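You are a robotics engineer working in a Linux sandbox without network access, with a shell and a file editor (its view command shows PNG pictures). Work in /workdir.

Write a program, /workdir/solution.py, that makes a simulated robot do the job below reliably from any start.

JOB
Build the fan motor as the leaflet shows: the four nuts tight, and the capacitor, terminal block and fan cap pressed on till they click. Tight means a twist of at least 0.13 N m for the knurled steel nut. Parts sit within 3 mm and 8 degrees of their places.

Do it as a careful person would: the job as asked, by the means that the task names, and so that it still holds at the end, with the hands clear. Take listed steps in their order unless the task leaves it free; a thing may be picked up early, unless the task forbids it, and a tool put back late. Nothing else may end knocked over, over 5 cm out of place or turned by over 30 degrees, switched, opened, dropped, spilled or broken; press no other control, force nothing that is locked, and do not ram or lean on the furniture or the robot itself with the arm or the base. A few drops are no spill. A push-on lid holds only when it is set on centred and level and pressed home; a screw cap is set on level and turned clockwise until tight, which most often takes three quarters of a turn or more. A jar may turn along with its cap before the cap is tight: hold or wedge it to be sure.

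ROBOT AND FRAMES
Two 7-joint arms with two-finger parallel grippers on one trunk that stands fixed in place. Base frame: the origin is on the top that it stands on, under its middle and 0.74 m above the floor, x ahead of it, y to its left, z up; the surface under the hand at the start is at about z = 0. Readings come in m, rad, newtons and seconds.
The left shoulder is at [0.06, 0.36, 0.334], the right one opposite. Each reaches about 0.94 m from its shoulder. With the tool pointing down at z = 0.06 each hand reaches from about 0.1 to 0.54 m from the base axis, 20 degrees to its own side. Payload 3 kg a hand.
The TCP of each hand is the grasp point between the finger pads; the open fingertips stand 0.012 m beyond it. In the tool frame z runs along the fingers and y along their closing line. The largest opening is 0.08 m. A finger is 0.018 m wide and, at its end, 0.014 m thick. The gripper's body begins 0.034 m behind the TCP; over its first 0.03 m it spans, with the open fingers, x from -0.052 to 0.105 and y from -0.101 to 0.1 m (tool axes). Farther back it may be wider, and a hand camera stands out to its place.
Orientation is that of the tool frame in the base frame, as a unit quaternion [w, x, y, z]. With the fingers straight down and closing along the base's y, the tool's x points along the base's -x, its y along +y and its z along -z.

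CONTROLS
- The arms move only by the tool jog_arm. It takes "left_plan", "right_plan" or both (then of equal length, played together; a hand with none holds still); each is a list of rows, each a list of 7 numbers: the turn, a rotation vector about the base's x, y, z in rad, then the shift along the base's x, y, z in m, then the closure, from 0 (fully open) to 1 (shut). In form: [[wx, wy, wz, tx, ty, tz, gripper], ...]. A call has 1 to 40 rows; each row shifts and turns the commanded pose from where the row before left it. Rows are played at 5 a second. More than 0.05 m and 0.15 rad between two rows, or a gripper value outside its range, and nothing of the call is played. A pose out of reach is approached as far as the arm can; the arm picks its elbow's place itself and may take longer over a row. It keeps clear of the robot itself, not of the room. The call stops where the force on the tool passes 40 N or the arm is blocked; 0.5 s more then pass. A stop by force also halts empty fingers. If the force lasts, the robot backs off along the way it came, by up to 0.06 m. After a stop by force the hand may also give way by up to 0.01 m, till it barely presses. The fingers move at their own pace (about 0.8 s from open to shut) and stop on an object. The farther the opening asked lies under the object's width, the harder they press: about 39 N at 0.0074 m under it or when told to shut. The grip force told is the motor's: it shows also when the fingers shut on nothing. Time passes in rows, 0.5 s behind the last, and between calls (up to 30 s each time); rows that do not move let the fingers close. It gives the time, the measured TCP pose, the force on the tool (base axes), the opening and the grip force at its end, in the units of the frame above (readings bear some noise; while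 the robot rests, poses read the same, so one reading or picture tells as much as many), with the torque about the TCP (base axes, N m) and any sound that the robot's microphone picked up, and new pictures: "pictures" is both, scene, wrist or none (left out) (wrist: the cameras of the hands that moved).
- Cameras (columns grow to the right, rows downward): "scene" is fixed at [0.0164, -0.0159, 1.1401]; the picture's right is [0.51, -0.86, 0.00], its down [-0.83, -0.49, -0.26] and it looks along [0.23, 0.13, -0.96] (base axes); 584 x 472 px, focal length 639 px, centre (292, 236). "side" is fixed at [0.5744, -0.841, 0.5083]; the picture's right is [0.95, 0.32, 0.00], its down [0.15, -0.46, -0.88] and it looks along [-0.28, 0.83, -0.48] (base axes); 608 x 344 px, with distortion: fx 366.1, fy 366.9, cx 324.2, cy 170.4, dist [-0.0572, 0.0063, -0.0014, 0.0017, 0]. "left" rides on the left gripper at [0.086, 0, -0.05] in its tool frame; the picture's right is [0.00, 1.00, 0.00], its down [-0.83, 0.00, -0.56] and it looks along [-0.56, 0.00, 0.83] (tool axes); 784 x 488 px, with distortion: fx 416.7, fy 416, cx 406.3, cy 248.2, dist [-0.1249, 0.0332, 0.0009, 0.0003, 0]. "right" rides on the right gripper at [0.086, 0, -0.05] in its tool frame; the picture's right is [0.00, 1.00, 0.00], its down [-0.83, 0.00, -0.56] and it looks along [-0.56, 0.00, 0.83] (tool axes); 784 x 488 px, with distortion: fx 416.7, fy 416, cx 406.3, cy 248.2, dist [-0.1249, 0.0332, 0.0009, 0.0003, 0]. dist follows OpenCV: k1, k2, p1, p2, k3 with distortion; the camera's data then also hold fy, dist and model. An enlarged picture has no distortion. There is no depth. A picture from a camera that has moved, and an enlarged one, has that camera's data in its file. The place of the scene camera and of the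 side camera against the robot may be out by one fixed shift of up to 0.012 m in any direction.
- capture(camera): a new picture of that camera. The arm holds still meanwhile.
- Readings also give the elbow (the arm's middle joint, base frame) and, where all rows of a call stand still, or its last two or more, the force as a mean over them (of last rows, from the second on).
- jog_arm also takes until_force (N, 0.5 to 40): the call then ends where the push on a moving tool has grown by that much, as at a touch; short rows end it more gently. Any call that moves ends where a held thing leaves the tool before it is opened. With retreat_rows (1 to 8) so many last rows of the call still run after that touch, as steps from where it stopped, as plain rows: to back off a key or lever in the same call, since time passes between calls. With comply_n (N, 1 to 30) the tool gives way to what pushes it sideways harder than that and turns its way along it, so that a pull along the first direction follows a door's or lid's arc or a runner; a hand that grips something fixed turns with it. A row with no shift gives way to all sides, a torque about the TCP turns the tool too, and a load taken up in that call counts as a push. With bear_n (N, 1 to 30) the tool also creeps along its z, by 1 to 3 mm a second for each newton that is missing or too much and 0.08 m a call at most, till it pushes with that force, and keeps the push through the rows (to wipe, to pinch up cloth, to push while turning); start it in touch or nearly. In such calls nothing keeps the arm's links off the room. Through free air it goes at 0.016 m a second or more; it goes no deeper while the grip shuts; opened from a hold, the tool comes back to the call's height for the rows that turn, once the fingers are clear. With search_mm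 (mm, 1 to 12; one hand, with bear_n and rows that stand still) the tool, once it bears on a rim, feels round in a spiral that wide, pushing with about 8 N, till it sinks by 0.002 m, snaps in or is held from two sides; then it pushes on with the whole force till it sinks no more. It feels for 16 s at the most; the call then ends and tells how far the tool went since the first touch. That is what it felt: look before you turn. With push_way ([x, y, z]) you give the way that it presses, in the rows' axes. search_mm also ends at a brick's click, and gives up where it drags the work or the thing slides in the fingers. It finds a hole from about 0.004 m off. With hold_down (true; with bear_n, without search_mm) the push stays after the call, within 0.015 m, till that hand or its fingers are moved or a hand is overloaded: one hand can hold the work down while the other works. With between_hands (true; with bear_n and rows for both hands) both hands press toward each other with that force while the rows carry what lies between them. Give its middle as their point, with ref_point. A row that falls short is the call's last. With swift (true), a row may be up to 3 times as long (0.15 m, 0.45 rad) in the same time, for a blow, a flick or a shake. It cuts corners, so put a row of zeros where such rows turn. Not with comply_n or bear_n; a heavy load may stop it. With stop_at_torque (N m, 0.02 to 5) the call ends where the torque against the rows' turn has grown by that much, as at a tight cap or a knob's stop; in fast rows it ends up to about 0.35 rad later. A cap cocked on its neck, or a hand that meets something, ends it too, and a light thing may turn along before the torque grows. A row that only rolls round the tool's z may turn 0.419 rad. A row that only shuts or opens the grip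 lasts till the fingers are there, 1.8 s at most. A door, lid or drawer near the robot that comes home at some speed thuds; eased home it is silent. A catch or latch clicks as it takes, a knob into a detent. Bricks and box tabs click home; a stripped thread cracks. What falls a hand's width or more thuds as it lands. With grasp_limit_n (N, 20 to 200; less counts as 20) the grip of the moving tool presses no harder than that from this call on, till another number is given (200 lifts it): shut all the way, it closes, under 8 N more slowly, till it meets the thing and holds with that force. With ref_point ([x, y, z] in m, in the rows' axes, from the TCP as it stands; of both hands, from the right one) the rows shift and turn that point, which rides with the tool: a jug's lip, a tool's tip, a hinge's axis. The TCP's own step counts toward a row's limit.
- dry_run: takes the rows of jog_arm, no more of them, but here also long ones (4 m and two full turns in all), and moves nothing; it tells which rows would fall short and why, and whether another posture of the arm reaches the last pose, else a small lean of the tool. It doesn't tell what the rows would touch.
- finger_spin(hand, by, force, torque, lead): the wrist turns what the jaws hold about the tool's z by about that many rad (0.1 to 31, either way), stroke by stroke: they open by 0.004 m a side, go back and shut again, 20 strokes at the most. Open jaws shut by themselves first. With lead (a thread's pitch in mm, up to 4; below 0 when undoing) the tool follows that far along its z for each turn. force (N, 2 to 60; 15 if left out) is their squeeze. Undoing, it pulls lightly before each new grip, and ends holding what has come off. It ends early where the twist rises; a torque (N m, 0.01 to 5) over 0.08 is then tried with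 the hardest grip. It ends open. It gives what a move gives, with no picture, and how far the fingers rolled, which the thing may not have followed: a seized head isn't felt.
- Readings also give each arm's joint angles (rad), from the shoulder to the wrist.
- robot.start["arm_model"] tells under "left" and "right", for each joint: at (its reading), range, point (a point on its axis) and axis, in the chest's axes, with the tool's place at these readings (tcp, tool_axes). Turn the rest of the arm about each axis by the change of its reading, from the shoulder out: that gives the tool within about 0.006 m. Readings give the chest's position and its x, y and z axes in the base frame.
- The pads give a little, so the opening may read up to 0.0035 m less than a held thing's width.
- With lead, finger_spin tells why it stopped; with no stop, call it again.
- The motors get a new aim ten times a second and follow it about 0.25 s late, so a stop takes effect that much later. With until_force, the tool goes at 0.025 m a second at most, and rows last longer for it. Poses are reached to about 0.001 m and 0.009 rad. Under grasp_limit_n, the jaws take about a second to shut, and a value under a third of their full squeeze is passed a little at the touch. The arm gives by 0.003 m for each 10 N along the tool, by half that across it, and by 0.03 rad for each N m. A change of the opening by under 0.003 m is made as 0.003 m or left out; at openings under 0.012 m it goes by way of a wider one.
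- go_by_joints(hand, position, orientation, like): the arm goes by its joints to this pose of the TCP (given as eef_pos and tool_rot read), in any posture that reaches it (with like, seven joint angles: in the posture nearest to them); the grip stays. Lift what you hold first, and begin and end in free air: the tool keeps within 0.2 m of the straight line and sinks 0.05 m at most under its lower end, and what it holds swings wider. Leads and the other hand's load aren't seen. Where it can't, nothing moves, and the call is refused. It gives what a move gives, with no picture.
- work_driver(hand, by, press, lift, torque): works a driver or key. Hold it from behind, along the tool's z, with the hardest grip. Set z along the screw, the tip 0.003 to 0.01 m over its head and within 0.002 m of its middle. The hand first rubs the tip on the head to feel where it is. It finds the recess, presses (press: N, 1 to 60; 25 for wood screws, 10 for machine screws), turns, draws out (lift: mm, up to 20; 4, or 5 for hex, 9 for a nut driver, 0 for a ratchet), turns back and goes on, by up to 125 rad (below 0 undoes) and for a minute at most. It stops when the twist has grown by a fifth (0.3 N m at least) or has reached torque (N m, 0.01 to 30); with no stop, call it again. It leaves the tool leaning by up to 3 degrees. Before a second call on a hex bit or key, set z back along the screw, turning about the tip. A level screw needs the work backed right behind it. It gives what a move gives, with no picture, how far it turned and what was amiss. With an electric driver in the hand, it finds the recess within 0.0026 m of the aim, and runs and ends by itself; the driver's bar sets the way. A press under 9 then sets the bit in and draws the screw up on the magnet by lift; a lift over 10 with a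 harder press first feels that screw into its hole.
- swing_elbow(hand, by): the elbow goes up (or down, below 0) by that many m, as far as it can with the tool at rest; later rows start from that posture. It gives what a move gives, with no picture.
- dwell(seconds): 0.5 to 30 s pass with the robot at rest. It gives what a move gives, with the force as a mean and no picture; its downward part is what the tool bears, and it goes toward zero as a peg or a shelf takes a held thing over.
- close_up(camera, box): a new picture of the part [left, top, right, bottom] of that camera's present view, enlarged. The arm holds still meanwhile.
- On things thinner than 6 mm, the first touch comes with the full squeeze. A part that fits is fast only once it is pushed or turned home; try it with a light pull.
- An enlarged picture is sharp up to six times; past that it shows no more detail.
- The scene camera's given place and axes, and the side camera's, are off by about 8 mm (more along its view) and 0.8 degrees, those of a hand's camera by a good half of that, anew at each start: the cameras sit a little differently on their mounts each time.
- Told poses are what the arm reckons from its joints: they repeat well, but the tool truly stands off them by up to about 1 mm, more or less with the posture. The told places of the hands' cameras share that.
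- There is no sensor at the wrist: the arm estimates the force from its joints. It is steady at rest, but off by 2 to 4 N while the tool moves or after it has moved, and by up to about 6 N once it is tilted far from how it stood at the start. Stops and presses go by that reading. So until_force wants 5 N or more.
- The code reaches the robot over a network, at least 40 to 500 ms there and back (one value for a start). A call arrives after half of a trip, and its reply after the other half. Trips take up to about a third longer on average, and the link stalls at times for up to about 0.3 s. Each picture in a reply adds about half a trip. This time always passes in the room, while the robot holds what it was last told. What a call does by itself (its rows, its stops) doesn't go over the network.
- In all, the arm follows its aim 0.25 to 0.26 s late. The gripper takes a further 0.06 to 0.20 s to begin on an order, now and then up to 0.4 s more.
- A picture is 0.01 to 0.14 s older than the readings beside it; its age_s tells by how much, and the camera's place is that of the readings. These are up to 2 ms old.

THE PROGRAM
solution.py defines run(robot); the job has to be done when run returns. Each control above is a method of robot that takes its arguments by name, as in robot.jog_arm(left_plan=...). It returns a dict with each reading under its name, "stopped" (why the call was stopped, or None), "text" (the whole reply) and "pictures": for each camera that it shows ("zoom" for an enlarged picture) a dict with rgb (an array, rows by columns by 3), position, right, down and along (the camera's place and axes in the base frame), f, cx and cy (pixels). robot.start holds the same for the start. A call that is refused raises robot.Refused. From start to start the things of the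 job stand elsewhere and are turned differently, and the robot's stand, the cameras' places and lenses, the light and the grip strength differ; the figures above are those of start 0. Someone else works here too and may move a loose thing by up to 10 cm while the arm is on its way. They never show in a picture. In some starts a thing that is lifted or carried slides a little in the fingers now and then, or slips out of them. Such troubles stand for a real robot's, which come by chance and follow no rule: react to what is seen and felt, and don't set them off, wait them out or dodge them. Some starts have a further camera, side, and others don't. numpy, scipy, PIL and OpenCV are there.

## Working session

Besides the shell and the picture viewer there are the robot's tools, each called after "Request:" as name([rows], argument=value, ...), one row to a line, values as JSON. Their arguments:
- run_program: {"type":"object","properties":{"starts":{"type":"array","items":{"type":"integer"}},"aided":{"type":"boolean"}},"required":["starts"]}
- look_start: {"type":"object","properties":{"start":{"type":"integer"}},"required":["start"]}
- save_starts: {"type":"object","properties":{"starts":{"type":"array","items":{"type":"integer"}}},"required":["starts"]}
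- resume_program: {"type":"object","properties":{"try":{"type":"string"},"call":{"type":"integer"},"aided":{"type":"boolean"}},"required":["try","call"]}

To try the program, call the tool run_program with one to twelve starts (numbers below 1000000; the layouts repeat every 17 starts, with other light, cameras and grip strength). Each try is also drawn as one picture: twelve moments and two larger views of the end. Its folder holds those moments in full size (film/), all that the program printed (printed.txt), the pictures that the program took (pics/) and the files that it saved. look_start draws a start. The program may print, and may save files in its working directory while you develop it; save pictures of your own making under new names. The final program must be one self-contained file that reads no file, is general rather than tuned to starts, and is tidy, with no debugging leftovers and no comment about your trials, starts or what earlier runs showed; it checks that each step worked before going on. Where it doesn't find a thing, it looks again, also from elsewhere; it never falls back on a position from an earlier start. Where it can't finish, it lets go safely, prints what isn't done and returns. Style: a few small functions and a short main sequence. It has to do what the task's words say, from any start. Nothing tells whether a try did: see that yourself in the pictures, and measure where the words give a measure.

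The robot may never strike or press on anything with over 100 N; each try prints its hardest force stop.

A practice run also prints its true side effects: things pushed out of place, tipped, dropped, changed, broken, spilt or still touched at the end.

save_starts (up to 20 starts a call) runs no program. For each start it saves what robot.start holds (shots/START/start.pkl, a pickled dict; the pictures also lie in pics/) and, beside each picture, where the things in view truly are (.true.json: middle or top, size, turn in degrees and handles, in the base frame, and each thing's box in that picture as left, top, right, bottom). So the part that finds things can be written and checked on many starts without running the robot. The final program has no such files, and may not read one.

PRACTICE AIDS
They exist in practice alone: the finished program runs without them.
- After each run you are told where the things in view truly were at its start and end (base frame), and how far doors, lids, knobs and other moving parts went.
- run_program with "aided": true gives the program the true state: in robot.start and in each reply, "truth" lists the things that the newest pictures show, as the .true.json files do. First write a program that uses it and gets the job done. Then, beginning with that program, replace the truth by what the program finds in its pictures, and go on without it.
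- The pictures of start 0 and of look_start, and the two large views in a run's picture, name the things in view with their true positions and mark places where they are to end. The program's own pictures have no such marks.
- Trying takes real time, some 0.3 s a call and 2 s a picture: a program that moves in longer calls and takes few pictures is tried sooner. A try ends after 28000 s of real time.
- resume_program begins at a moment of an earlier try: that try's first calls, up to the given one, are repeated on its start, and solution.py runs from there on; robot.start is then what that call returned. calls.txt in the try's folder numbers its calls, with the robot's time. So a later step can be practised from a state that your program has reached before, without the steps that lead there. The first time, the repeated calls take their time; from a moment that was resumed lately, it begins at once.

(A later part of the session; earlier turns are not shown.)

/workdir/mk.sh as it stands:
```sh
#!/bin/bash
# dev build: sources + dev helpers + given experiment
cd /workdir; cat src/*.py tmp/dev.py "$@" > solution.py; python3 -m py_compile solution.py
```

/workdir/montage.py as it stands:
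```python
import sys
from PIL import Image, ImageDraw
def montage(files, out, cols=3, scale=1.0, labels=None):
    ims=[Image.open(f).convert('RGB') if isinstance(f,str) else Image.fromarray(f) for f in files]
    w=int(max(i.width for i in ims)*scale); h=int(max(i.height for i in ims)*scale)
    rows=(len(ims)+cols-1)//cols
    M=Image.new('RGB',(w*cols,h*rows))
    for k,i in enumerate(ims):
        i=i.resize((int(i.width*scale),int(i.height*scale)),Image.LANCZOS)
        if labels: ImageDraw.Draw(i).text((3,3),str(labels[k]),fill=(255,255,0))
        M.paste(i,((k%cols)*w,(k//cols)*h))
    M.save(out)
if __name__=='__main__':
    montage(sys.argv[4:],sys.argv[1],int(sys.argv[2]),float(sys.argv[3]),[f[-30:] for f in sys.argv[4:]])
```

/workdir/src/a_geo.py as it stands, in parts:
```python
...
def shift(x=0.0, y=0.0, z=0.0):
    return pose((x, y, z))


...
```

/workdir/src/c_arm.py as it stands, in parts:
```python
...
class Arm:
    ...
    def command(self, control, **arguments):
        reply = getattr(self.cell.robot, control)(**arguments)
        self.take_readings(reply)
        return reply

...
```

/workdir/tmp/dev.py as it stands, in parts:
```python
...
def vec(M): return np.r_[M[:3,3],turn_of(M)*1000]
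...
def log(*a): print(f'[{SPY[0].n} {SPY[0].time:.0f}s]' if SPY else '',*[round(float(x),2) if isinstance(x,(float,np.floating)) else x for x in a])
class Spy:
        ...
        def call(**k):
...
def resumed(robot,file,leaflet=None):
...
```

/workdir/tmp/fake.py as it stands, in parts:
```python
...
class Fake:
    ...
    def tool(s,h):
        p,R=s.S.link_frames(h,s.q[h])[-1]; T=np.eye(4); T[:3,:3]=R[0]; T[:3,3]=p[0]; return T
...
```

Request:
resume_program(try="021_start2", call=319, aided=true)

```text
start 2: the program ran to its end; ended at 656 s after 180 calls; force stops 0; side effects: none; picture: runs/023_start2/film.png
truly, at the start (base frame, m): motor base middle [0.36, 0.09, 0.041], turned -98.0 degrees; ball bearing middle [0.35, 0.385, 0.017], turned -90.0 degrees; ball bearing middle [0.35, 0.305, 0.017], turned -90.0 degrees; small wound stator middle [0.394, 0.563, 0.023], turned 147.0 degrees; rotor middle [0.547, 0.369, 0.052], turned -83.0 degrees; distance sleeve middle [0.27, 0.435, 0.034], turned -90.0 degrees; distance sleeve middle [0.27, 0.375, 0.034], turned -90.0 degrees; distance sleeve middle [0.27, 0.315, 0.034], turned -90.0 degrees; distance sleeve middle [0.27, 0.255, 0.034], turned -90.0 degrees; end shield middle [0.421, -0.118, 0.015], turned 78.0 degrees; white fan middle [0.423, -0.291, 0.014], turned 134.0 degrees; knurled steel nut middle [0.227, 0.135, 0.007], turned 74.0 degrees; knurled steel nut middle [0.307, -0.274, 0.013], turned 29.0 degrees; knurled steel nut middle [0.17, -0.18, 0.007], turned -167.0 degrees; knurled steel nut middle [0.265, -0.26, 0.013], turned -90.0 degrees; capacitor middle [0.214, -0.16, 0.012], turned -174.0 degrees
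truly, at the end (base frame, m): motor base middle [0.359, 0.091, 0.041], turned -97.0 degrees; ball bearing middle [0.363, 0.126, 0.083], turned -157.0 degrees; small wound stator middle [0.364, 0.126, 0.041], turned 56.0 degrees; rotor middle [0.363, 0.126, 0.067], turned -109.0 degrees; distance sleeve middle [0.334, 0.164, 0.04], turned 8.0 degrees; distance sleeve middle [0.402, 0.155, 0.04], turned 8.0 degrees; distance sleeve middle [0.325, 0.097, 0.04], turned -7.0 degrees; distance sleeve middle [0.393, 0.088, 0.04], turned 128.0 degrees; end shield middle [0.363, 0.126, 0.077], turned 83.0 degrees; white fan middle [0.362, 0.126, 0.102], turned -170.0 degrees; knurled steel nut middle [0.334, 0.164, 0.084], turned 37.0 degrees; knurled steel nut middle [0.307, -0.274, 0.013], turned 29.0 degrees; knurled steel nut middle [0.17, -0.18, 0.007], turned -167.0 degrees; knurled steel nut middle [0.265, -0.26, 0.013], turned -90.0 degrees; capacitor middle [0.375, 0.027, 0.037], turned -86.0 degrees; green terminal block middle [0.323, 0.033, 0.025], turned -97.0 degrees
e [-0.15 -0.41  1.22 -0.28  2.92  6.06] [ 0.8 -0.4  0.2]
[458 606s] held 0.78 [   0.55    0.34  -23.17   -7.1     3.78 1831.78] -> [   0.49    0.31  -23.18   -1.01    1.6  1851.32] 20.5
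[458 606s] at [ 0.31 -0.26  0.28  0.34 -1.17  6.38]
[459 608s] open 24.5 [ 0.8 -0.4  0.2]
[462 610s] built fan 0.92 [-0.26  0.23 -1.03 -5.18  0.07 19.01]
[464 612s] base 0.25 [  359.23    89.27    -0.09    -3.92    -6.02 -1699.75]
[464 612s] ===== cap
[469 623s] top left [ 137.6   -87.8   210.   1912.48 2492.39   -0.  ] [-0.46  0.3   1.84  2.51 -0.43  0.76  0.4 ]
[470 623s] high cap 0.91 [133.85 -88.08  -1.73  -9.    -2.22   0.01]
[472 625s] low cap 0.59 [134.09 -87.76  -1.8  -10.25   5.43  -0.11]
[473 627s] down None [ 0.96 -0.56 -0.   -4.72  6.06  0.69] [ 0.8 -0.4  2.4]
[474 628s] grip 15.1 [ 0.96 -0.56 -0.   -4.72  6.06  0.69] [ 0.8 -0.4  2.4]
[475 628s] held 0.88 [   0.65    0.3   -17.74   -6.43    1.87 1308.85] -> [   0.08    0.28  -17.05   -2.05    2.27 1308.85] 15.1
[477 630s] held 0.8 [   0.65    0.28  -17.74   -6.43    1.87 1308.85] -> [   0.01    0.26  -17.03   -2.24    4.5  1308.84] 15.1
[478 632s] choices [5.7 5.7 5.7 5.7 5.7 5.7 5.7 5.7 5.7 5.7 5.7 5.7 5.7 5.7 5.7 5.7 5.7 5.7 5.7 5.7 5.7 5.7 5.7 5.7]
   > REFUSED 479 go_by_joints it found no way there; nothing moved [-0.48  0.28  1.87  2.51 -0.39  0.76  0.38] -> [ 0.1  -0.    0.92  2.63 -0.2   0.72  0.59]
[482 639s] [ 0.66 -0.29  0.    2.74  0.    0.69  0.79]
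[483 639s] base 0.62 [  358.96    89.87    -0.1     -3.7     -5.79 -1702.11]
[485 640s] base 0.69 [  359.14    90.38     0.29    -3.54    -6.58 -1693.78]
[486 640s] held 0.82 [   0.65    0.28  -17.74   -6.43    1.87 1308.85] -> [   0.01    0.25  -17.02   -3.11    4.97 1308.84] 15.1
[487 643s] enter False [ 0.31  0.67 -3.59 -3.32  6.19 -1.11] [2.1 0.5 0.7]
[488 644s] in False [ 0.24 -0.34  0.21  4.93  2.75 -1.1 ] [1.6 0.7 1.5]
[489 645s] pressed 8 [-0.68 -0.97  0.71  7.06  0.9  -1.1 ] [1.4 1.6 7.8] []
   > 490 jog_arm heard: snap
[490 647s] pressed 15 [-1.18 -1.04  1.61  7.06  0.9  -1.1 ] [ 1.2  1.8 13.3] [('heard', 'snap')]
[491 648s] pressed 25 [-1.34 -1.37  3.01  7.21 -1.1  -3.24] [ 1.5  2.5 23.4] []
[492 648s] held 0.59 [   0.65    0.28  -17.74   -6.43    1.87 1308.85] -> [   1.85    0.38  -16.78   -4.6   -12.27 1308.86] 15.1
[492 648s] at [-1.73 -1.85  2.88  7.14 -6.65 -1.41]
[493 650s] open 19.1 [ 2.  -0.1  0.3]
[497 654s] built cap 0.86 [ 0.07 -0.43 -0.74  6.32 -2.33 -0.  ]
[499 656s] base 0.65 [  359.38    90.25     0.1     -2.97    -5.55 -1694.06]
```

```bash
cd /workdir; head -c 14000 runs/023_start2/printed.txt | cut -c1-260
```

```text
[321 429s] open 21.2 [ 0.  -0.4  1.4]
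[324 432s] built nut 0.86 [ 0.07  0.19 -0.26  9.15 -7.74  0.  ]
[326 434s] base 0.9 [  358.82    90.17    -0.53    -2.9     -2.21 -1700.72]
[326 434s] ===== block
[332 445s] top left [ 241.7  -177.7   115.   1012.13 2443.49 -271.2 ] [ 2.01  0.5  -0.65  2.41  0.33 -0.1   0.37]
[333 445s] high block 0.92 [  272.62  -209.51    12.78   710.42 -1769.43 -1778.69]
[335 447s] low block 0.66 [  273.4   -210.49    11.78   701.44 -1789.01 -1772.72]
[336 449s] down None [-0.56  0.22 -0.38  0.78  7.96  1.29] [0.8 0.9 2.9]
[337 451s] grip 26.3 [-0.56  0.08 -0.37  0.78  7.96  1.29] [1.3 0.9 1.7]
[338 451s] held 0.0 [    9.49     0.02   -16.18   817.48  -817.05 -1405.46] -> [    9.49     0.02   -16.18   817.48  -817.05 -1405.46] 26.3
[340 453s] held 0.83 [    9.49     0.02   -16.18   817.48  -817.05 -1405.46] -> [   10.64     0.32   -15.91   829.39  -824.03 -1404.17] 26.3
[343 458s] set [  215.     -10.      19.31 -1175.92 -2036.76  -532.2 ] [1.14 0.27 0.   2.07 0.07 1.66 0.07] 48.7
[345 460s] held 0.78 [    9.49     0.02   -16.18   817.48  -817.05 -1405.46] -> [   10.59     0.34   -15.89   829.87  -823.43 -1404.69] 26.3
[347 464s] touch False [-0.3   0.5  -1.21] [-1.9  0.7  5.5]
[356 479s] top right [ 211.53   -4.1   210.   -825.84 3030.79   -1.75] [ 1.14 -0.28  0.03  2.73  0.01  0.7   0.63]
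[357 479s] high block 0.92 [212.35  -5.33  -0.73   9.35  14.15 542.16]
[359 480s] low block 0.79 [212.46  -5.36  -0.46   8.     5.4  544.48]
[360 483s] down None [ 0.34  0.42  1.34 -1.89  6.39 -0.28] [ 1.3  1.6 -0.6]
[361 484s] grip 14.0 [ 0.39  0.34  1.14 -1.89  6.39 -0.28] [ 1.3  1.5 -0.1]
[362 484s] held 0.75 [  0.52  -0.44 -21.45  -0.75  -4.1    0.52] -> [  0.04   0.48 -21.38   3.06   4.85  -0.84] 14.0
[364 486s] held 0.77 [  0.52   0.48 -21.45  -0.75  -4.1    0.52] -> [ -0.13   0.48 -21.29   3.65   5.72  -3.32] 13.7
[365 488s] choices [1.4 6.1]
[366 490s] [ 0.92 -0.03  0.07  2.46 -0.    0.73 -0.46]
[367 490s] base 0.73 [  358.9     90.05    -0.83    -2.96    -2.83 -1700.62]
[369 492s] base 0.45 [  358.75    88.05    -1.07    -2.84    -3.52 -1701.9 ]
[370 492s] held 0.74 [  0.52   0.48 -21.45  -0.75  -4.1    0.52] -> [  0.04   0.4  -21.33  -1.26   3.22  -0.76] 13.7
   > 371 jog_arm stopped in row 9 (right hand): 
[371 495s] enter True [-1.68  0.04 -4.21  0.62  0.43  0.01] [ 0.8  2.8 -1.5]
[371 495s] in True [-1.68  0.04 -4.21  0.62  0.43  0.01] [ 0.8  2.8 -1.5]
[372 497s] pressed 8 [-1.71  0.04 -0.91  1.95 -1.08 -2.81] [1.5 1.  8.3] []
   > 373 jog_arm heard: snap
[373 498s] pressed 15 [-2.31  0.12  0.08  0.63  0.43 -2.82] [ 0.4  2.4 12.9] [('heard', 'snap')]
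[374 500s] pressed 25 [-2.31  0.12  0.08  1.95 -1.08 -4.31] [-2.6 -2.4 26.1] []
[375 500s] held 0.78 [  0.52   0.48 -21.45  -0.75  -4.1    0.52] -> [ -0.04   0.33 -21.3   -2.5    5.04   2.69] 13.7
[375 500s] at [-1.92  0.26 -0.42  3.55 -3.47 -2.61]
[376 501s] open 17.6 [ 2.4  0.2 -1.5]
[380 506s] built block 0.83 [ 1.6  -0.12  0.44 -7.18 13.88 -2.3 ]
[382 507s] base 0.78 [  359.      89.72    -0.81    -3.03    -4.05 -1700.01]
[382 507s] ===== capacitor
[388 517s] top left [ 205.5   -62.87  210.   1833.21 2000.6  -491.21] [ 0.75 -0.18  0.65  2.72  1.28  0.14 -1.3 ]
[389 517s] high capacitor 0.93 [  216.94  -186.18    11.05 -1294.73  1161.07  1285.11]
[391 519s] low capacitor 0.89 [  216.97  -186.05    11.17 -1294.41  1161.02  1284.82]
   > 392 jog_arm stopped in row 7 (left hand): 
[392 522s] down stopped in row 7 (left hand): the force on the tool changed by as much as was asked; the commanded pose now lies on the row's line, as far along as the tool got [-3.52  0.1  -5.25  1.77  2.24  0.96] [2.  0.  2.6]
[393 523s] grip 23.8 [-3.38  0.11 -5.22  1.77  2.24  0.96] [ 1.6 -0.1  1.3]
[394 523s] held 0.68 [   27.47    -0.32   -27.62  1567.05     4.03 -2722.13] -> [   27.38     0.37   -27.73 -1557.28    -1.15  2727.98] 23.8
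[396 525s] held 0.75 [   27.47     0.37   -27.62  1567.05     4.03 -2722.13] -> [   27.24     0.21   -28.12 -1543.44     3.8   2733.75] 23.8
[401 533s] set [  215.     -10.      37.64 -1583.65 -1583.65  -914.11] [ 1.29  0.38  0.02  1.97 -0.24  1.83 -0.19] 59.99
[403 534s] held 0.92 [   27.47     0.37   -27.62  1567.05     4.03 -2722.13] -> [   27.13     0.06   -28.5  -1528.79     9.01  2739.79] 23.8
[405 538s] touch False [ 0.    0.3  -0.74] [-0.6 -2.2  5.6]
[414 553s] top right [ 215.38    0.62  210.   -805.32 3036.62    0.  ] [ 1.1  -0.27  0.07  2.71  0.02  0.7   0.63]
[415 553s] high capacitor 0.83 [  215.02    -1.83     0.18     0.26    -6.06 -2623.13]
[417 555s] low capacitor 0.87 [  215.19    -1.66    -0.64    -0.48    -5.59 -2623.1 ]
[418 558s] down None [ 0.24  0.11  0.16 -0.54  1.56  2.82] [1.3 1.1 1.9]
[419 559s] grip 23.8 [ 0.24  0.11  0.16 -0.54  1.56  2.82] [1.3 1.1 1.9]
[420 559s] held 0.87 [    0.01    -0.26   -46.41    -3.31     0.45 -3137.03] -> [    0.41     0.56   -46.34    -7.02     7.22 -3137.02] 23.8
[422 561s] held 0.83 [    0.01     0.56   -46.41    -3.31     0.45 -3137.03] -> [    0.38     0.57   -46.29    -5.91     7.   -3137.02] 23.8
[423 562s] choices [20.5 19.5 20.  17.8 10.5 10.4 -4.3 -7.4 -1.9 10.4 10.5 18.7  7.9 -6.8 11.8 17.4 10.3 10.4 -4.8 -6.3 -1.5 10.4 10.6 19.4]
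[424 565s] [ 0.79  0.03  0.1   2.38 -0.01  0.73 -0.28]
[425 565s] base 0.71 [  358.81    89.87    -0.95    -3.26    -4.61 -1699.64]
[427 567s] base 0.62 [  358.39    89.93    -0.56    -3.68    -5.57 -1695.54]
[428 567s] held 0.82 [    0.01     0.56   -46.41    -3.31     0.45 -3137.03] -> [    0.4      0.56   -46.34    -7.81     6.38 -3137.02] 23.8
   > 429 jog_arm stopped in row 8 (right hand): 
[429 570s] enter True [ 0.03  0.08 -8.56  2.84 -1.32 -4.08] [ 1.8  0.7 -0.1]
[429 570s] in True [ 0.03  0.08 -8.56  2.84 -1.32 -4.08] [ 1.8  0.7 -0.1]
[430 572s] pressed 8 [-0.06 -0.09 -4.16  1.72  0.35 -4.08] [ 0.4 -1.7  6.8] []
[431 573s] pressed 15 [-0.96 -0.15 -2.47  1.17 -2.43 -4.08] [-1.5 -1.5 13.4] []
   > 432 jog_arm heard: snap
[432 575s] pressed 25 [-1.1  -0.19  1.23  2.29 -4.09 -4.07] [-5.8 -5.5 25.4] [('heard', 'snap')]
[433 575s] held 0.76 [    0.01     0.56   -46.41    -3.31     0.45 -3137.03] -> [   -1.3      0.7    -46.22   -74.89    11.81 -3136.12] 23.8
[433 575s] at [-1.07 -0.02  1.04  2.17 -7.61 -3.66]
[434 577s] open 28.1 [1. 0. 0.]
[438 581s] built capacitor 0.85 [ -0.11  -0.09  -0.45  -4.81 -25.75   0.  ]
[440 582s] base 0.61 [  359.02    90.2     -0.81    -3.71    -5.9  -1693.7 ]
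[440 582s] ===== fan
[441 585s] top right [ 423.   -291.    210.   -786.59 3041.53    0.  ] [ 0.19 -0.34  0.01  2.78 -0.    0.7  -0.31]
[442 585s] high fan 0.95 [ 422.73 -292.77    5.73   -2.07    2.4  2340.02]
[444 588s] low fan 0.94 [ 422.93 -292.79    4.93   -5.78    1.58 2339.01]
[445 590s] down None [ 0.66 -1.09  0.84 -6.29  1.32 -1.  ] [1.5 0.4 0.6]
[446 592s] grip 20.5 [ 0.61 -1.    0.44 -7.79  7.13 -1.01] [0.9 0.8 1. ]
[447 592s] held 0.87 [   0.55    1.    -23.17   -7.1     3.78 1831.78] -> [   0.45    0.34  -23.16   -2.35    2.44 1851.18] 20.5
[449 593s] held 0.84 [   0.55    0.34  -23.17   -7.1     3.78 1831.78] -> [   0.45    0.32  -23.14   -2.57    2.58 1851.01] 20.5
[450 595s] choices [9.  9.1 9.2 9.  9.1 9.3 9.1 9.  9.2 9.2 9.  9.1 9.3 9.1 9.  9.2 9.1 9.  9.1 9.3 9.  9.  9.2 9.1]
[451 599s] [ 0.99  0.23  0.02  2.1  -0.01  0.82 -0.43]
[452 599s] base 0.41 [  358.95    89.54    -0.29    -3.58    -5.41 -1701.34]
[454 601s] base 0.35 [  358.96    89.14     0.06    -3.7     -5.79 -1699.98]
[455 601s] held 0.73 [   0.55    0.34  -23.17   -7.1     3.78 1831.78] -> [   0.5     0.31  -23.17   -1.22    1.81 1851.76] 20.5
[456 604s] enter False [ -1.07  -0.18 -19.18  -1.75   1.62  -2.42] [ 1.2  0.3 -0.1]
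[457 606s] in False [-0.15 -0.41  1.22 -0.28  2.92  6.06] [ 0.8 -0.4  0.2]
[458 606s] held 0.78 [   0.55    0.34  -23.17   -7.1     3.78 1831.78] -> [   0.49    0.31  -23.18   -1.01    1.6  1851.32] 20.5
[458 606s] at [ 0.31 -0.26  0.28  0.34 -1.17  6.38]
[459 608s] open 24.5 [ 0.8 -0.4  0.2]
[462 610s] built fan 0.92 [-0.26  0.23 -1.03 -5.18  0.07 19.01]
[464 612s] base 0.25 [  359.23    89.27    -0.09    -3.92    -6.02 -1699.75]
[464 612s] ===== cap
[469 623s] top left [ 137.6   -87.8   210.   1912.48 2492.39   -0.  ] [-0.46  0.3   1.84  2.51 -0.43  0.76  0.4 ]
[470 623s] high cap 0.91 [133.85 -88.08  -1.73  -9.    -2.22   0.01]
[472 625s] low cap 0.59 [134.09 -87.76  -1.8  -10.25   5.43  -0.11]
[473 627s] down None [ 0.96 -0.56 -0.   -4.72  6.06  0.69] [ 0.8 -0.4  2.4]
[474 628s] grip 15.1 [ 0.96 -0.56 -0.   -4.72  6.06  0.69] [ 0.8 -0.4  2.4]
[475 628s] held 0.88 [   0.65    0.3   -17.74   -6.43    1.87 1308.85] -> [   0.08    0.28  -17.05   -2.05    2.27 1308.85] 15.1
[477 630s] held 0.8 [   0.65    0.28  -17.74   -6.43    1.87 1308.85] -> [   0.01    0.26  -17.03   -2.24    4.5  1308.84] 15.1
[478 632s] choices [5.7 5.7 5.7 5.7 5.7 5.7 5.7 5.7 5.7 5.7 5.7 5.7 5.7 5.7 5.7 5.7 5.7 5.7 5.7 5.7 5.7 5.7 5.7 5.7]
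   > REFUSED 479 go_by_joints it found no way there; nothing moved [-0.48  0.28  1.87  2.51 -0.39  0.76  0.38] -> [ 0.1  -0.    0.92  2.63 -0.2   0.72  0.59]
[482 639s] [ 0.66 -0.29  0.    2.74  0.    0.69  0.79]
[483 639s] base 0.62 [  358.96    89.87    -0.1     -3.7     -5.79 -1702.11]
[485 640s] base 0.69 [  359.14    90.38     0.29    -3.54    -6.58 -1693.78]
[486 640s] held 0.82 [   0.65    0.28  -17.74   -6.43    1.87 1308.85] -> [   0.01    0.25  -17.02   -3.11    4.97 1308.84] 15.1
[487 643s] enter False [ 0.31  0.67 -3.59 -3.32  6.19 -1.11] [2.1 0.5 0.7]
[488 644s] in False [ 0.24 -0.34  0.21  4.93  2.75 -1.1 ] [1.6 0.7 1.5]
[489 645s] pressed 8 [-0.68 -0.97  0.71  7.06  0.9  -1.1 ] [1.4 1.6 7.8] []
   > 490 jog_arm heard: snap
[490 647s] pressed 15 [-1.18 -1.04  1.61  7.06  0.9  -1.1 ] [ 1.2  1.8 13.3] [('heard', 'snap')]
[491 648s] pressed 25 [-1.34 -1.37  3.01  7.21 -1.1  -3.24] [ 1.5  2.5 23.4] []
[492 648s] held 0.59 [   0.65    0.28  -17.74   -6.43    1.87 1308.85] -> [   1.85    0.38  -16.78   -4.6   -12.27 1308.86] 15.1
[492 648s] at [-1.73 -1.85  2.88  7.14 -6.65 -1.41]
[493 650s] open 19.1 [ 2.  -0.1  0.3]
[497 654s] built cap 0.86 [ 0.07 -0.43 -0.74  6.32 -2.33 -0.  ]
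[499 656s] base 0.65 [  359.38    90.25     0.1     -2.97    -5.55 -1694.06]
```

View /workdir/runs/023_start2/film.png

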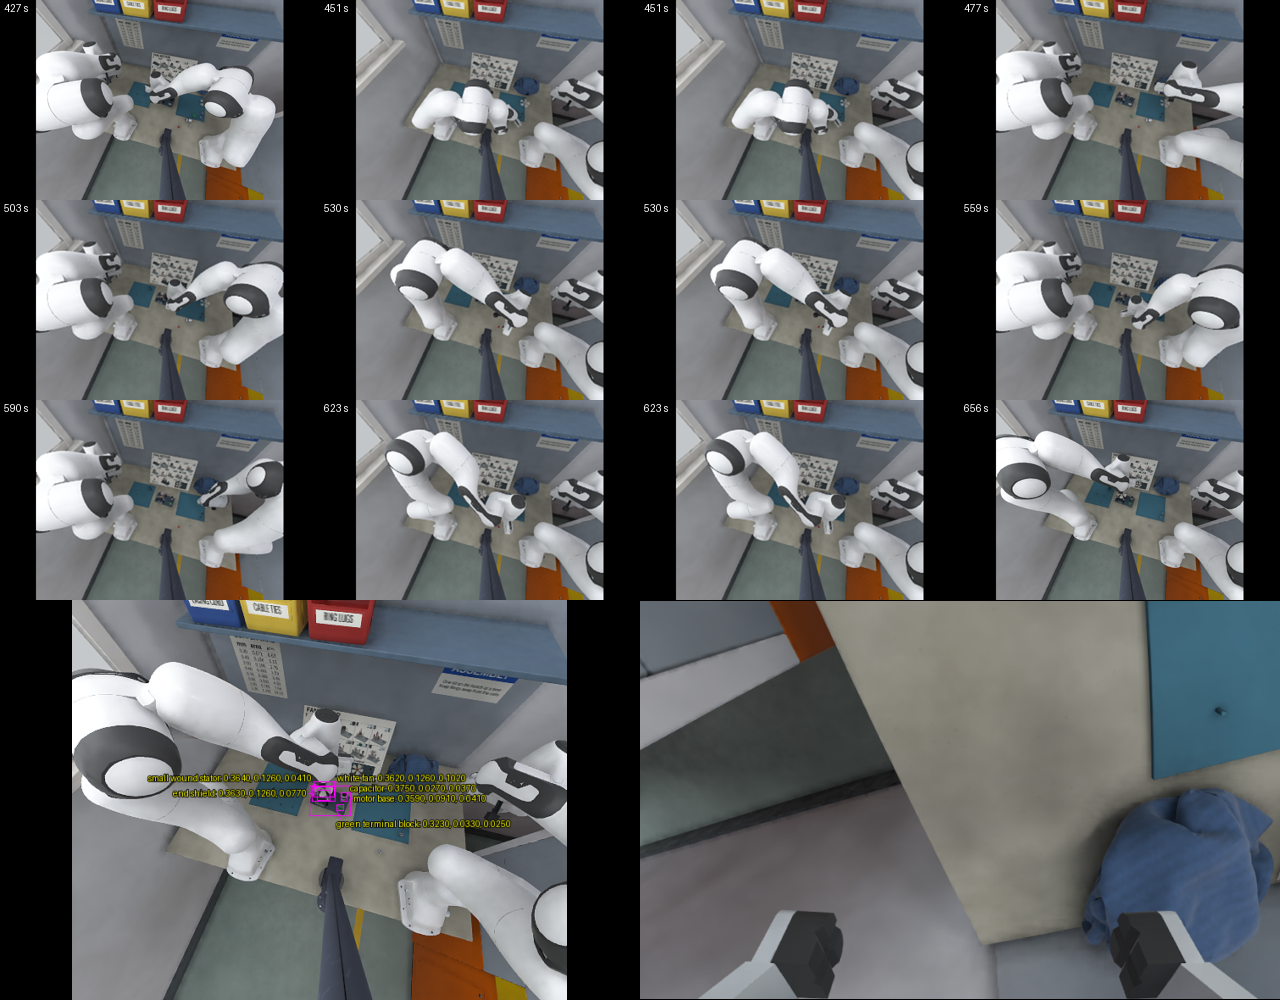

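```bash
cd /workdir && ls runs/023_start2 | tr '\n' ' '; d=runs/023_start2; python3 montage.py tmp/m.png 4 0.5 $d/o333.jpg $d/o335.jpg $d/o338.jpg $d/o340.jpg $d/o349.jpg $d/o359.jpg $d/o362.jpg $d/o369.jpg $d/o370.jpg $d/o375.jpg $d/o380.jpg $d/o391.jpg $d/o394.jpg $d/o407.jpg $d/o433.jpg $d/o438.jpg
```

```text
calls.txt film film.png o324.jpg o326.jpg o333.jpg o335.jpg o338.jpg o340.jpg o345.jpg o349.jpg o357.jpg o359.jpg o362.jpg o364.jpg o367.jpg o369.jpg o370.jpg o375.jpg o380.jpg o382.jpg o389.jpg o391.jpg o394.jpg o396.jpg o403.jpg o407.jpg o415.jpg o417.jpg o420.jpg o422.jpg o425.jpg o427.jpg o428.jpg o433.jpg o438.jpg o440.jpg o442.jpg o444.jpg o447.jpg o449.jpg o452.jpg o454.jpg o455.jpg o458.jpg o462.jpg o464.jpg o470.jpg o472.jpg o475.jpg o477.jpg o483.jpg o485.jpg o486.jpg o492.jpg o497.jpg o499.jpg pics printed.txt solution.py state352_stood.pkl state382_block.pkl state410_stood.pkl state440_capacitor.pkl state464_fan.pkl state499_cap.pkl 
```

View /workdir/tmp/m.png

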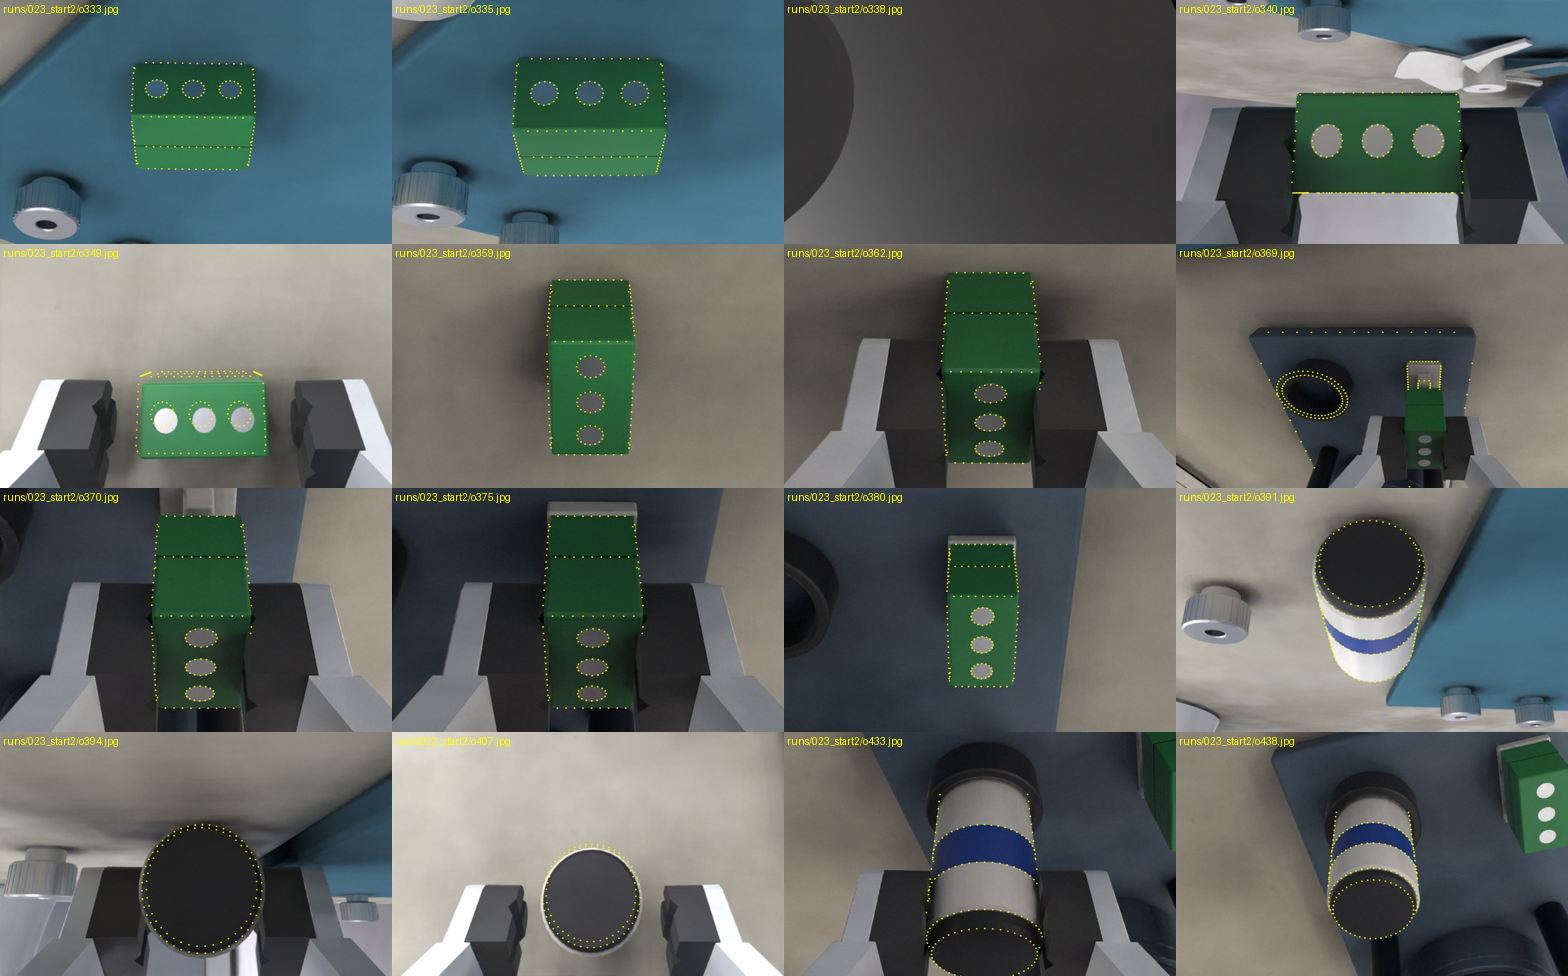

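```bash
cd /workdir
cat > tmp/x10.py <<'EOF'
def run(robot):
    cell=resumed(robot,'/workdir/runs/021_start2/state319_nutheld.pkl',shift(520,90)); L,R=cell.arms
    def nut(r):
        t=[t for t in r.get('truth',[]) if 'nut' in t['name'] and t['centre'][2]>0.06]
        b=[t for t in r.get('truth',[]) if 'base' in t['name']]
        return [(x['centre'][2],x['yaw']) for x in t+b]
    for k in range(4):
        r=R.command('finger_spin',hand='right',by=25,force=15,torque=0.17,lead=0.8)
        log(r['stopped'],r['right_moment'],vec(R.tool),{k:r[k] for k in r if not k.startswith(('left','right','chest','text','pict','truth'))})
        if r['stopped']: break
    def step(turn,close=1,**k):
        r=R.command('jog_arm',right_plan=[[0,0,-turn,0,0,0,close]]+[[0]*6+[close]]*2,pictures='wrist',**k)
        log(turn,r['right_moment'],r['right_grasp_force'],round(np.arctan2(R.tool[1,0],R.tool[0,0]),3),nut(r),R.joints[6])
        return r
    step(0,0.65); step(0,grasp_limit_n=200)
    for k in range(22):
        r=step(0.02 if k<12 else 0.06)
        if r.get('heard'): break
EOF
./mk.sh tmp/x10.py
```

```text
(no output)
```

Request:
resume_program(try="021_start2", call=319, aided=true)

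```text
start 2: the program ran to its end; ended at 709 s after 29 calls; force stops 0; side effects: fm nut is still touched; picture: runs/024_start2/film.png
truly, at the start (base frame, m): motor base middle [0.36, 0.09, 0.041], turned -98.0 degrees; ball bearing middle [0.35, 0.385, 0.017], turned -90.0 degrees; ball bearing middle [0.35, 0.305, 0.017], turned -90.0 degrees; small wound stator middle [0.394, 0.563, 0.023], turned 147.0 degrees; rotor middle [0.547, 0.369, 0.052], turned -83.0 degrees; distance sleeve middle [0.27, 0.435, 0.034], turned -90.0 degrees; distance sleeve middle [0.27, 0.375, 0.034], turned -90.0 degrees; distance sleeve middle [0.27, 0.315, 0.034], turned -90.0 degrees; distance sleeve middle [0.27, 0.255, 0.034], turned -90.0 degrees; end shield middle [0.421, -0.118, 0.015], turned 78.0 degrees; white fan middle [0.423, -0.291, 0.014], turned 134.0 degrees; knurled steel nut middle [0.227, 0.135, 0.007], turned 74.0 degrees; knurled steel nut middle [0.307, -0.274, 0.013], turned 29.0 degrees; knurled steel nut middle [0.17, -0.18, 0.007], turned -167.0 degrees; knurled steel nut middle [0.265, -0.26, 0.013], turned -90.0 degrees; capacitor middle [0.214, -0.16, 0.012], turned -174.0 degrees
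truly, at the end (base frame, m): motor base middle [0.358, 0.092, 0.041], turned -97.0 degrees; ball bearing middle [0.363, 0.126, 0.083], turned -158.0 degrees; small wound stator middle [0.363, 0.127, 0.041], turned 57.0 degrees; rotor middle [0.363, 0.126, 0.067], turned -110.0 degrees; distance sleeve middle [0.333, 0.164, 0.04], turned 8.0 degrees; distance sleeve middle [0.401, 0.156, 0.04], turned 8.0 degrees; distance sleeve middle [0.325, 0.097, 0.04], turned -7.0 degrees; distance sleeve middle [0.392, 0.088, 0.04], turned 128.0 degrees; end shield middle [0.362, 0.126, 0.077], turned 83.0 degrees; white fan middle [0.423, -0.291, 0.014], turned 134.0 degrees; knurled steel nut middle [0.333, 0.164, 0.079], turned 18.0 degrees; knurled steel nut middle [0.307, -0.274, 0.013], turned 29.0 degrees; knurled steel nut middle [0.17, -0.18, 0.007], turned -167.0 degrees; knurled steel nut middle [0.265, -0.26, 0.013], turned -90.0 degrees; capacitor middle [0.214, -0.16, 0.012], turned -174.0 degrees; green terminal block middle [0.266, -0.202, 0.013], turned -136.0 degrees
.02 [0.16, 0.17, 0.04] 29.1 1.8 [(0.079, 19.0), (0.041, -97.0)] 2.07
[333 693s] 0.02 [0.23, 0.1, 0.04] 28.7 1.79 [(0.079, 19.0), (0.041, -97.0)] 2.07
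[334 695s] 0.02 [0.09, 0.17, -0.07] 29.3 1.76 [(0.079, 19.0), (0.041, -97.0)] 2.07
[335 696s] 0.02 [0.06, 0.22, -0.11] 28.9 1.75 [(0.079, 19.0), (0.041, -97.0)] 2.07
[336 697s] 0.02 [0.05, 0.2, -0.07] 29.3 1.72 [(0.079, 19.0), (0.041, -97.0)] 2.07
[337 698s] 0.02 [0.09, 0.19, -0.06] 29.3 1.71 [(0.079, 19.0), (0.041, -97.0)] 2.07
[338 700s] 0.02 [-0.07, 0.35, 0.03] 28.9 1.69 [(0.079, 18.0), (0.041, -97.0)] 2.06
[339 701s] 0.06 [-0.01, 0.4, 0.03] 29.3 1.63 [(0.079, 18.0), (0.041, -97.0)] 2.06
[340 702s] 0.06 [-0.02, 0.26, -0.13] 29.0 1.56 [(0.079, 18.0), (0.041, -97.0)] 2.07
[341 703s] 0.06 [0.02, 0.21, -0.05] 29.1 1.51 [(0.079, 18.0), (0.041, -97.0)] 2.06
   > 342 jog_arm right hand out of reach, approached as far as the arm can: row 1 (row 1: the arm would meet the robot's body; short by 0.0 m and 0.052 rad)
[342 704s] 0.06 [-0.05, 0.19, -0.01] 29.1 1.51 [(0.079, 18.0), (0.041, -97.0)] 2.06
   > 343 jog_arm right hand out of reach, approached as far as the arm can: row 1 (row 1: the arm would meet the robot's body; short by 0.0 m and 0.052 rad)
[343 705s] 0.06 [-0.06, 0.21, -0.04] 29.4 1.51 [(0.079, 18.0), (0.041, -97.0)] 2.06
   > 344 jog_arm right hand out of reach, approached as far as the arm can: row 1 (row 1: the arm would meet the robot's body; short by 0.0 m and 0.052 rad)
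[344 706s] 0.06 [-0.02, 0.07, -0.03] 29.4 1.51 [(0.079, 18.0), (0.041, -97.0)] 2.06
   > 345 jog_arm right hand out of reach, approached as far as the arm can: row 1 (row 1: the arm would meet the robot's body; short by 0.0 m and 0.052 rad)
[345 707s] 0.06 [-0.01, 0.09, -0.04] 29.1 1.51 [(0.079, 18.0), (0.041, -97.0)] 2.06
   > 346 jog_arm right hand out of reach, approached as far as the arm can: row 1 (row 1: the arm would meet the robot's body; short by 0.0 m and 0.052 rad)
[346 708s] 0.06 [-0.01, 0.08, -0.08] 29.0 1.51 [(0.079, 18.0), (0.041, -97.0)] 2.06
   > 347 jog_arm right hand out of reach, approached as far as the arm can: row 1 (row 1: the arm would meet the robot's body; short by 0.0 m and 0.052 rad)
[347 708s] 0.06 [-0.05, 0.11, -0.04] 28.9 1.51 [(0.079, 18.0), (0.041, -97.0)] 2.06
   > 348 jog_arm right hand out of reach, approached as far as the arm can: row 1 (row 1: the arm would meet the robot's body; short by 0.0 m and 0.052 rad)
[348 709s] 0.06 [-0.02, 0.15, -0.06] 28.6 1.51 [(0.079, 18.0), (0.041, -97.0)] 2.06
```

```bash
cd /workdir; head -24 runs/024_start2/printed.txt | cut -c1-520
```

```text
   > 321 finger_spin fingers rolled: 16.755
   > 321 finger_spin strokes: 6
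[321 487s] None [-0.02, 0.18, -0.21] [  334.5    163.2     91.7  -1765.99 -2590.96    12.55] {'stopped': None, 'time_s': 487.1, 'head pan, tilt': [0.248, 1.1], 'stops so far': '1, the hardest at 40 N', 'fingers rolled': 16.755, 'strokes': 6}
   > 322 finger_spin fingers rolled: 15.708
   > 322 finger_spin strokes: 6
[322 547s] None [-0.18, 0.4, -0.26] [  333.8    163.9     90.6  -1778.59 -2572.55    21.88] {'stopped': None, 'time_s': 547.0, 'head pan, tilt': [0.248, 1.1], 'stops so far': '1, the hardest at 40 N', 'fingers rolled': 15.708, 'strokes': 6}
   > 323 finger_spin fingers rolled: 15.708
   > 323 finger_spin strokes: 6
[323 612s] None [-0.1, 0.26, -0.02] [  333.8    163.      89.4  -1791.58 -2556.28    -0.  ] {'stopped': None, 'time_s': 611.7, 'head pan, tilt': [0.248, 1.1], 'stops so far': '1, the hardest at 40 N', 'fingers rolled': 15.708, 'strokes': 6}
   > 324 finger_spin fingers rolled: 15.708
   > 324 finger_spin strokes: 6
[324 682s] None [-0.02, 0.24, -0.2] [  333.9    162.5     89.3  -1785.91 -2560.22   -12.49] {'stopped': None, 'time_s': 682.0, 'head pan, tilt': [0.248, 1.1], 'stops so far': '1, the hardest at 40 N', 'fingers rolled': 15.708, 'strokes': 6}
[325 683s] 0 [-0.02, 0.23, -0.23] 0.1 1.92 [(0.079, 19.0), (0.041, -97.0)] 2.08
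[326 685s] 0 [-0.05, 0.25, -0.21] 28.7 1.92 [(0.079, 19.0), (0.041, -97.0)] 2.08
[327 686s] 0.02 [0.0, 0.33, -0.16] 28.6 1.91 [(0.079, 19.0), (0.041, -97.0)] 2.07
[328 687s] 0.02 [0.0, 0.22, -0.01] 28.5 1.89 [(0.079, 19.0), (0.041, -97.0)] 2.07
[329 688s] 0.02 [-0.07, 0.42, -0.01] 29.2 1.87 [(0.079, 19.0), (0.041, -97.0)] 2.06
[330 690s] 0.02 [0.04, 0.27, -0.11] 28.7 1.84 [(0.079, 19.0), (0.041, -97.0)] 2.07
[331 691s] 0.02 [0.06, 0.31, -0.05] 29.2 1.83 [(0.079, 19.0), (0.041, -97.0)] 2.06
[332 692s] 0.02 [0.16, 0.17, 0.04] 29.1 1.8 [(0.079, 19.0), (0.041, -97.0)] 2.07
[333 693s] 0.02 [0.23, 0.1, 0.04] 28.7 1.79 [(0.079, 19.0), (0.041, -97.0)] 2.07
[334 695s] 0.02 [0.09, 0.17, -0.07] 29.3 1.76 [(0.079, 19.0), (0.041, -97.0)] 2.07
[335 696s] 0.02 [0.06, 0.22, -0.11] 28.9 1.75 [(0.079, 19.0), (0.041, -97.0)] 2.07
[336 697s] 0.02 [0.05, 0.2, -0.07] 29.3 1.72 [(0.079, 19.0), (0.041, -97.0)] 2.07
```

```bash
cd /workdir && grep -v "^\[.*held\|base" runs/022_start2/printed.txt | cut -c1-300 | head -30; cat > tmp/x10.py <<'EOF'
def run(robot):
    cell=resumed(robot,'/workdir/runs/021_start2/state319_nutheld.pkl',shift(520,90)); L,R=cell.arms
    def nut(r):
        t=[t for t in r.get('truth',[]) if 'nut' in t['name'] and t['centre'][2]>0.06]
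        b=[t for t in r.get('truth',[]) if 'base' in t['name']]
        return [(x['centre'][2],x['yaw']) for x in t+b]
    def sp(by,force,**k):
        r=R.command('finger_spin',hand='right',by=by,force=force,**k)
        log('SPIN',by,force,k,r['stopped'],r['right_moment'],R.tool[2,3],R.joints[6],nut(cell.robot.capture(camera='right')))
        return r
    def step(turn,close=1,**k):
        r=R.command('jog_arm',right_plan=[[0,0,-turn,0,0,0,close]]+[[0]*6+[close]]*2,pictures='wrist',**k)
        log(turn,close,r['right_moment'],r['right_grasp_force'],round(np.arctan2(R.tool[1,0],R.tool[0,0]),3),nut(r),R.joints[6])
        return r
    sp(15,5,lead=0.8); sp(15,5,lead=0.8); sp(6,5,lead=0.8); sp(6,5,lead=0.8); sp(2,5)
    sp(2,10); sp(2,15); sp(2,22)
    print(R.joints)
    R.command('jog_arm',right_plan=[[0,0,0.3,0,0,0,0.65]]*4)
    for k in range(4): step(0.05,0.65)
    step(0,grasp_limit_n=200)
    for k in range(8): step(0.05)
    step(0,0.65)
    for k in range(3): step(0.05,0.65)
    sp(3,60,torque=0.17); sp(3,60,torque=0.17); sp(3,60,torque=0.25);  sp(3,60)
    for k in range(4): step(-0.05,0.65)
    step(0)
    for k in range(12): step(-0.03)
EOF
./mk.sh tmp/x10.py
```

```text
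   > 321 finger_spin fingers rolled: 16.755
   > 321 finger_spin strokes: 6
[321 487s] None [334.5 163.8  91. ] 28.4 [1.6 0.1 0.2] [ 1.44  0.53 -0.35  2.05  0.32  0.61  2.08] [-0.05, 0.3, -0.18] ['stopped', 'text', 'time_s', 'chest position', 'chest axes', 'head pan, tilt', 'stops so far', 'fingers rolled', 'strokes', 'truth', 'pictures']
[322 487s] nut 0.58 [  1.62   1.24   1.32   2.82 -14.49  -0.01]
   > 323 finger_spin fingers rolled: 15.708
   > 323 finger_spin strokes: 6
[323 547s] None [334.4 163.4  88.7] 28.1 [-0.3  0.2 -0.9] [ 1.45  0.53 -0.36  2.06  0.34  0.6   2.08] [-0.05, -0.08, -0.07] ['stopped', 'text', 'time_s', 'chest position', 'chest axes', 'head pan, tilt', 'stops so far', 'fingers rolled', 'strokes', 'truth', 'pictures']
[324 547s] nut 0.78 [ 0.43  0.41  0.44  0.7  -1.88 -0.  ]
   > 325 finger_spin fingers rolled: 6.737
   > 325 finger_spin strokes: 5
   > 325 finger_spin stopped: the twist at the wrist rose to the torque asked for
[325 594s] the twist at the wrist rose to the torque asked for [334.1 163.1  87.9] 28.1 [ 0.7 -0.2 -0.3] [ 0.88  0.51  0.21  2.06 -0.15  0.59 -0.16] [-0.05, 0.16, -0.06] ['stopped', 'text', 'time_s', 'chest position', 'chest axes', 'head pan, tilt', 'stops so far', 'fingers rolled', 'strokes', 'trut
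[326 594s] nut 0.85 [ 0.51 -1.05 -0.39 -1.77 -0.1  -0.  ]
```

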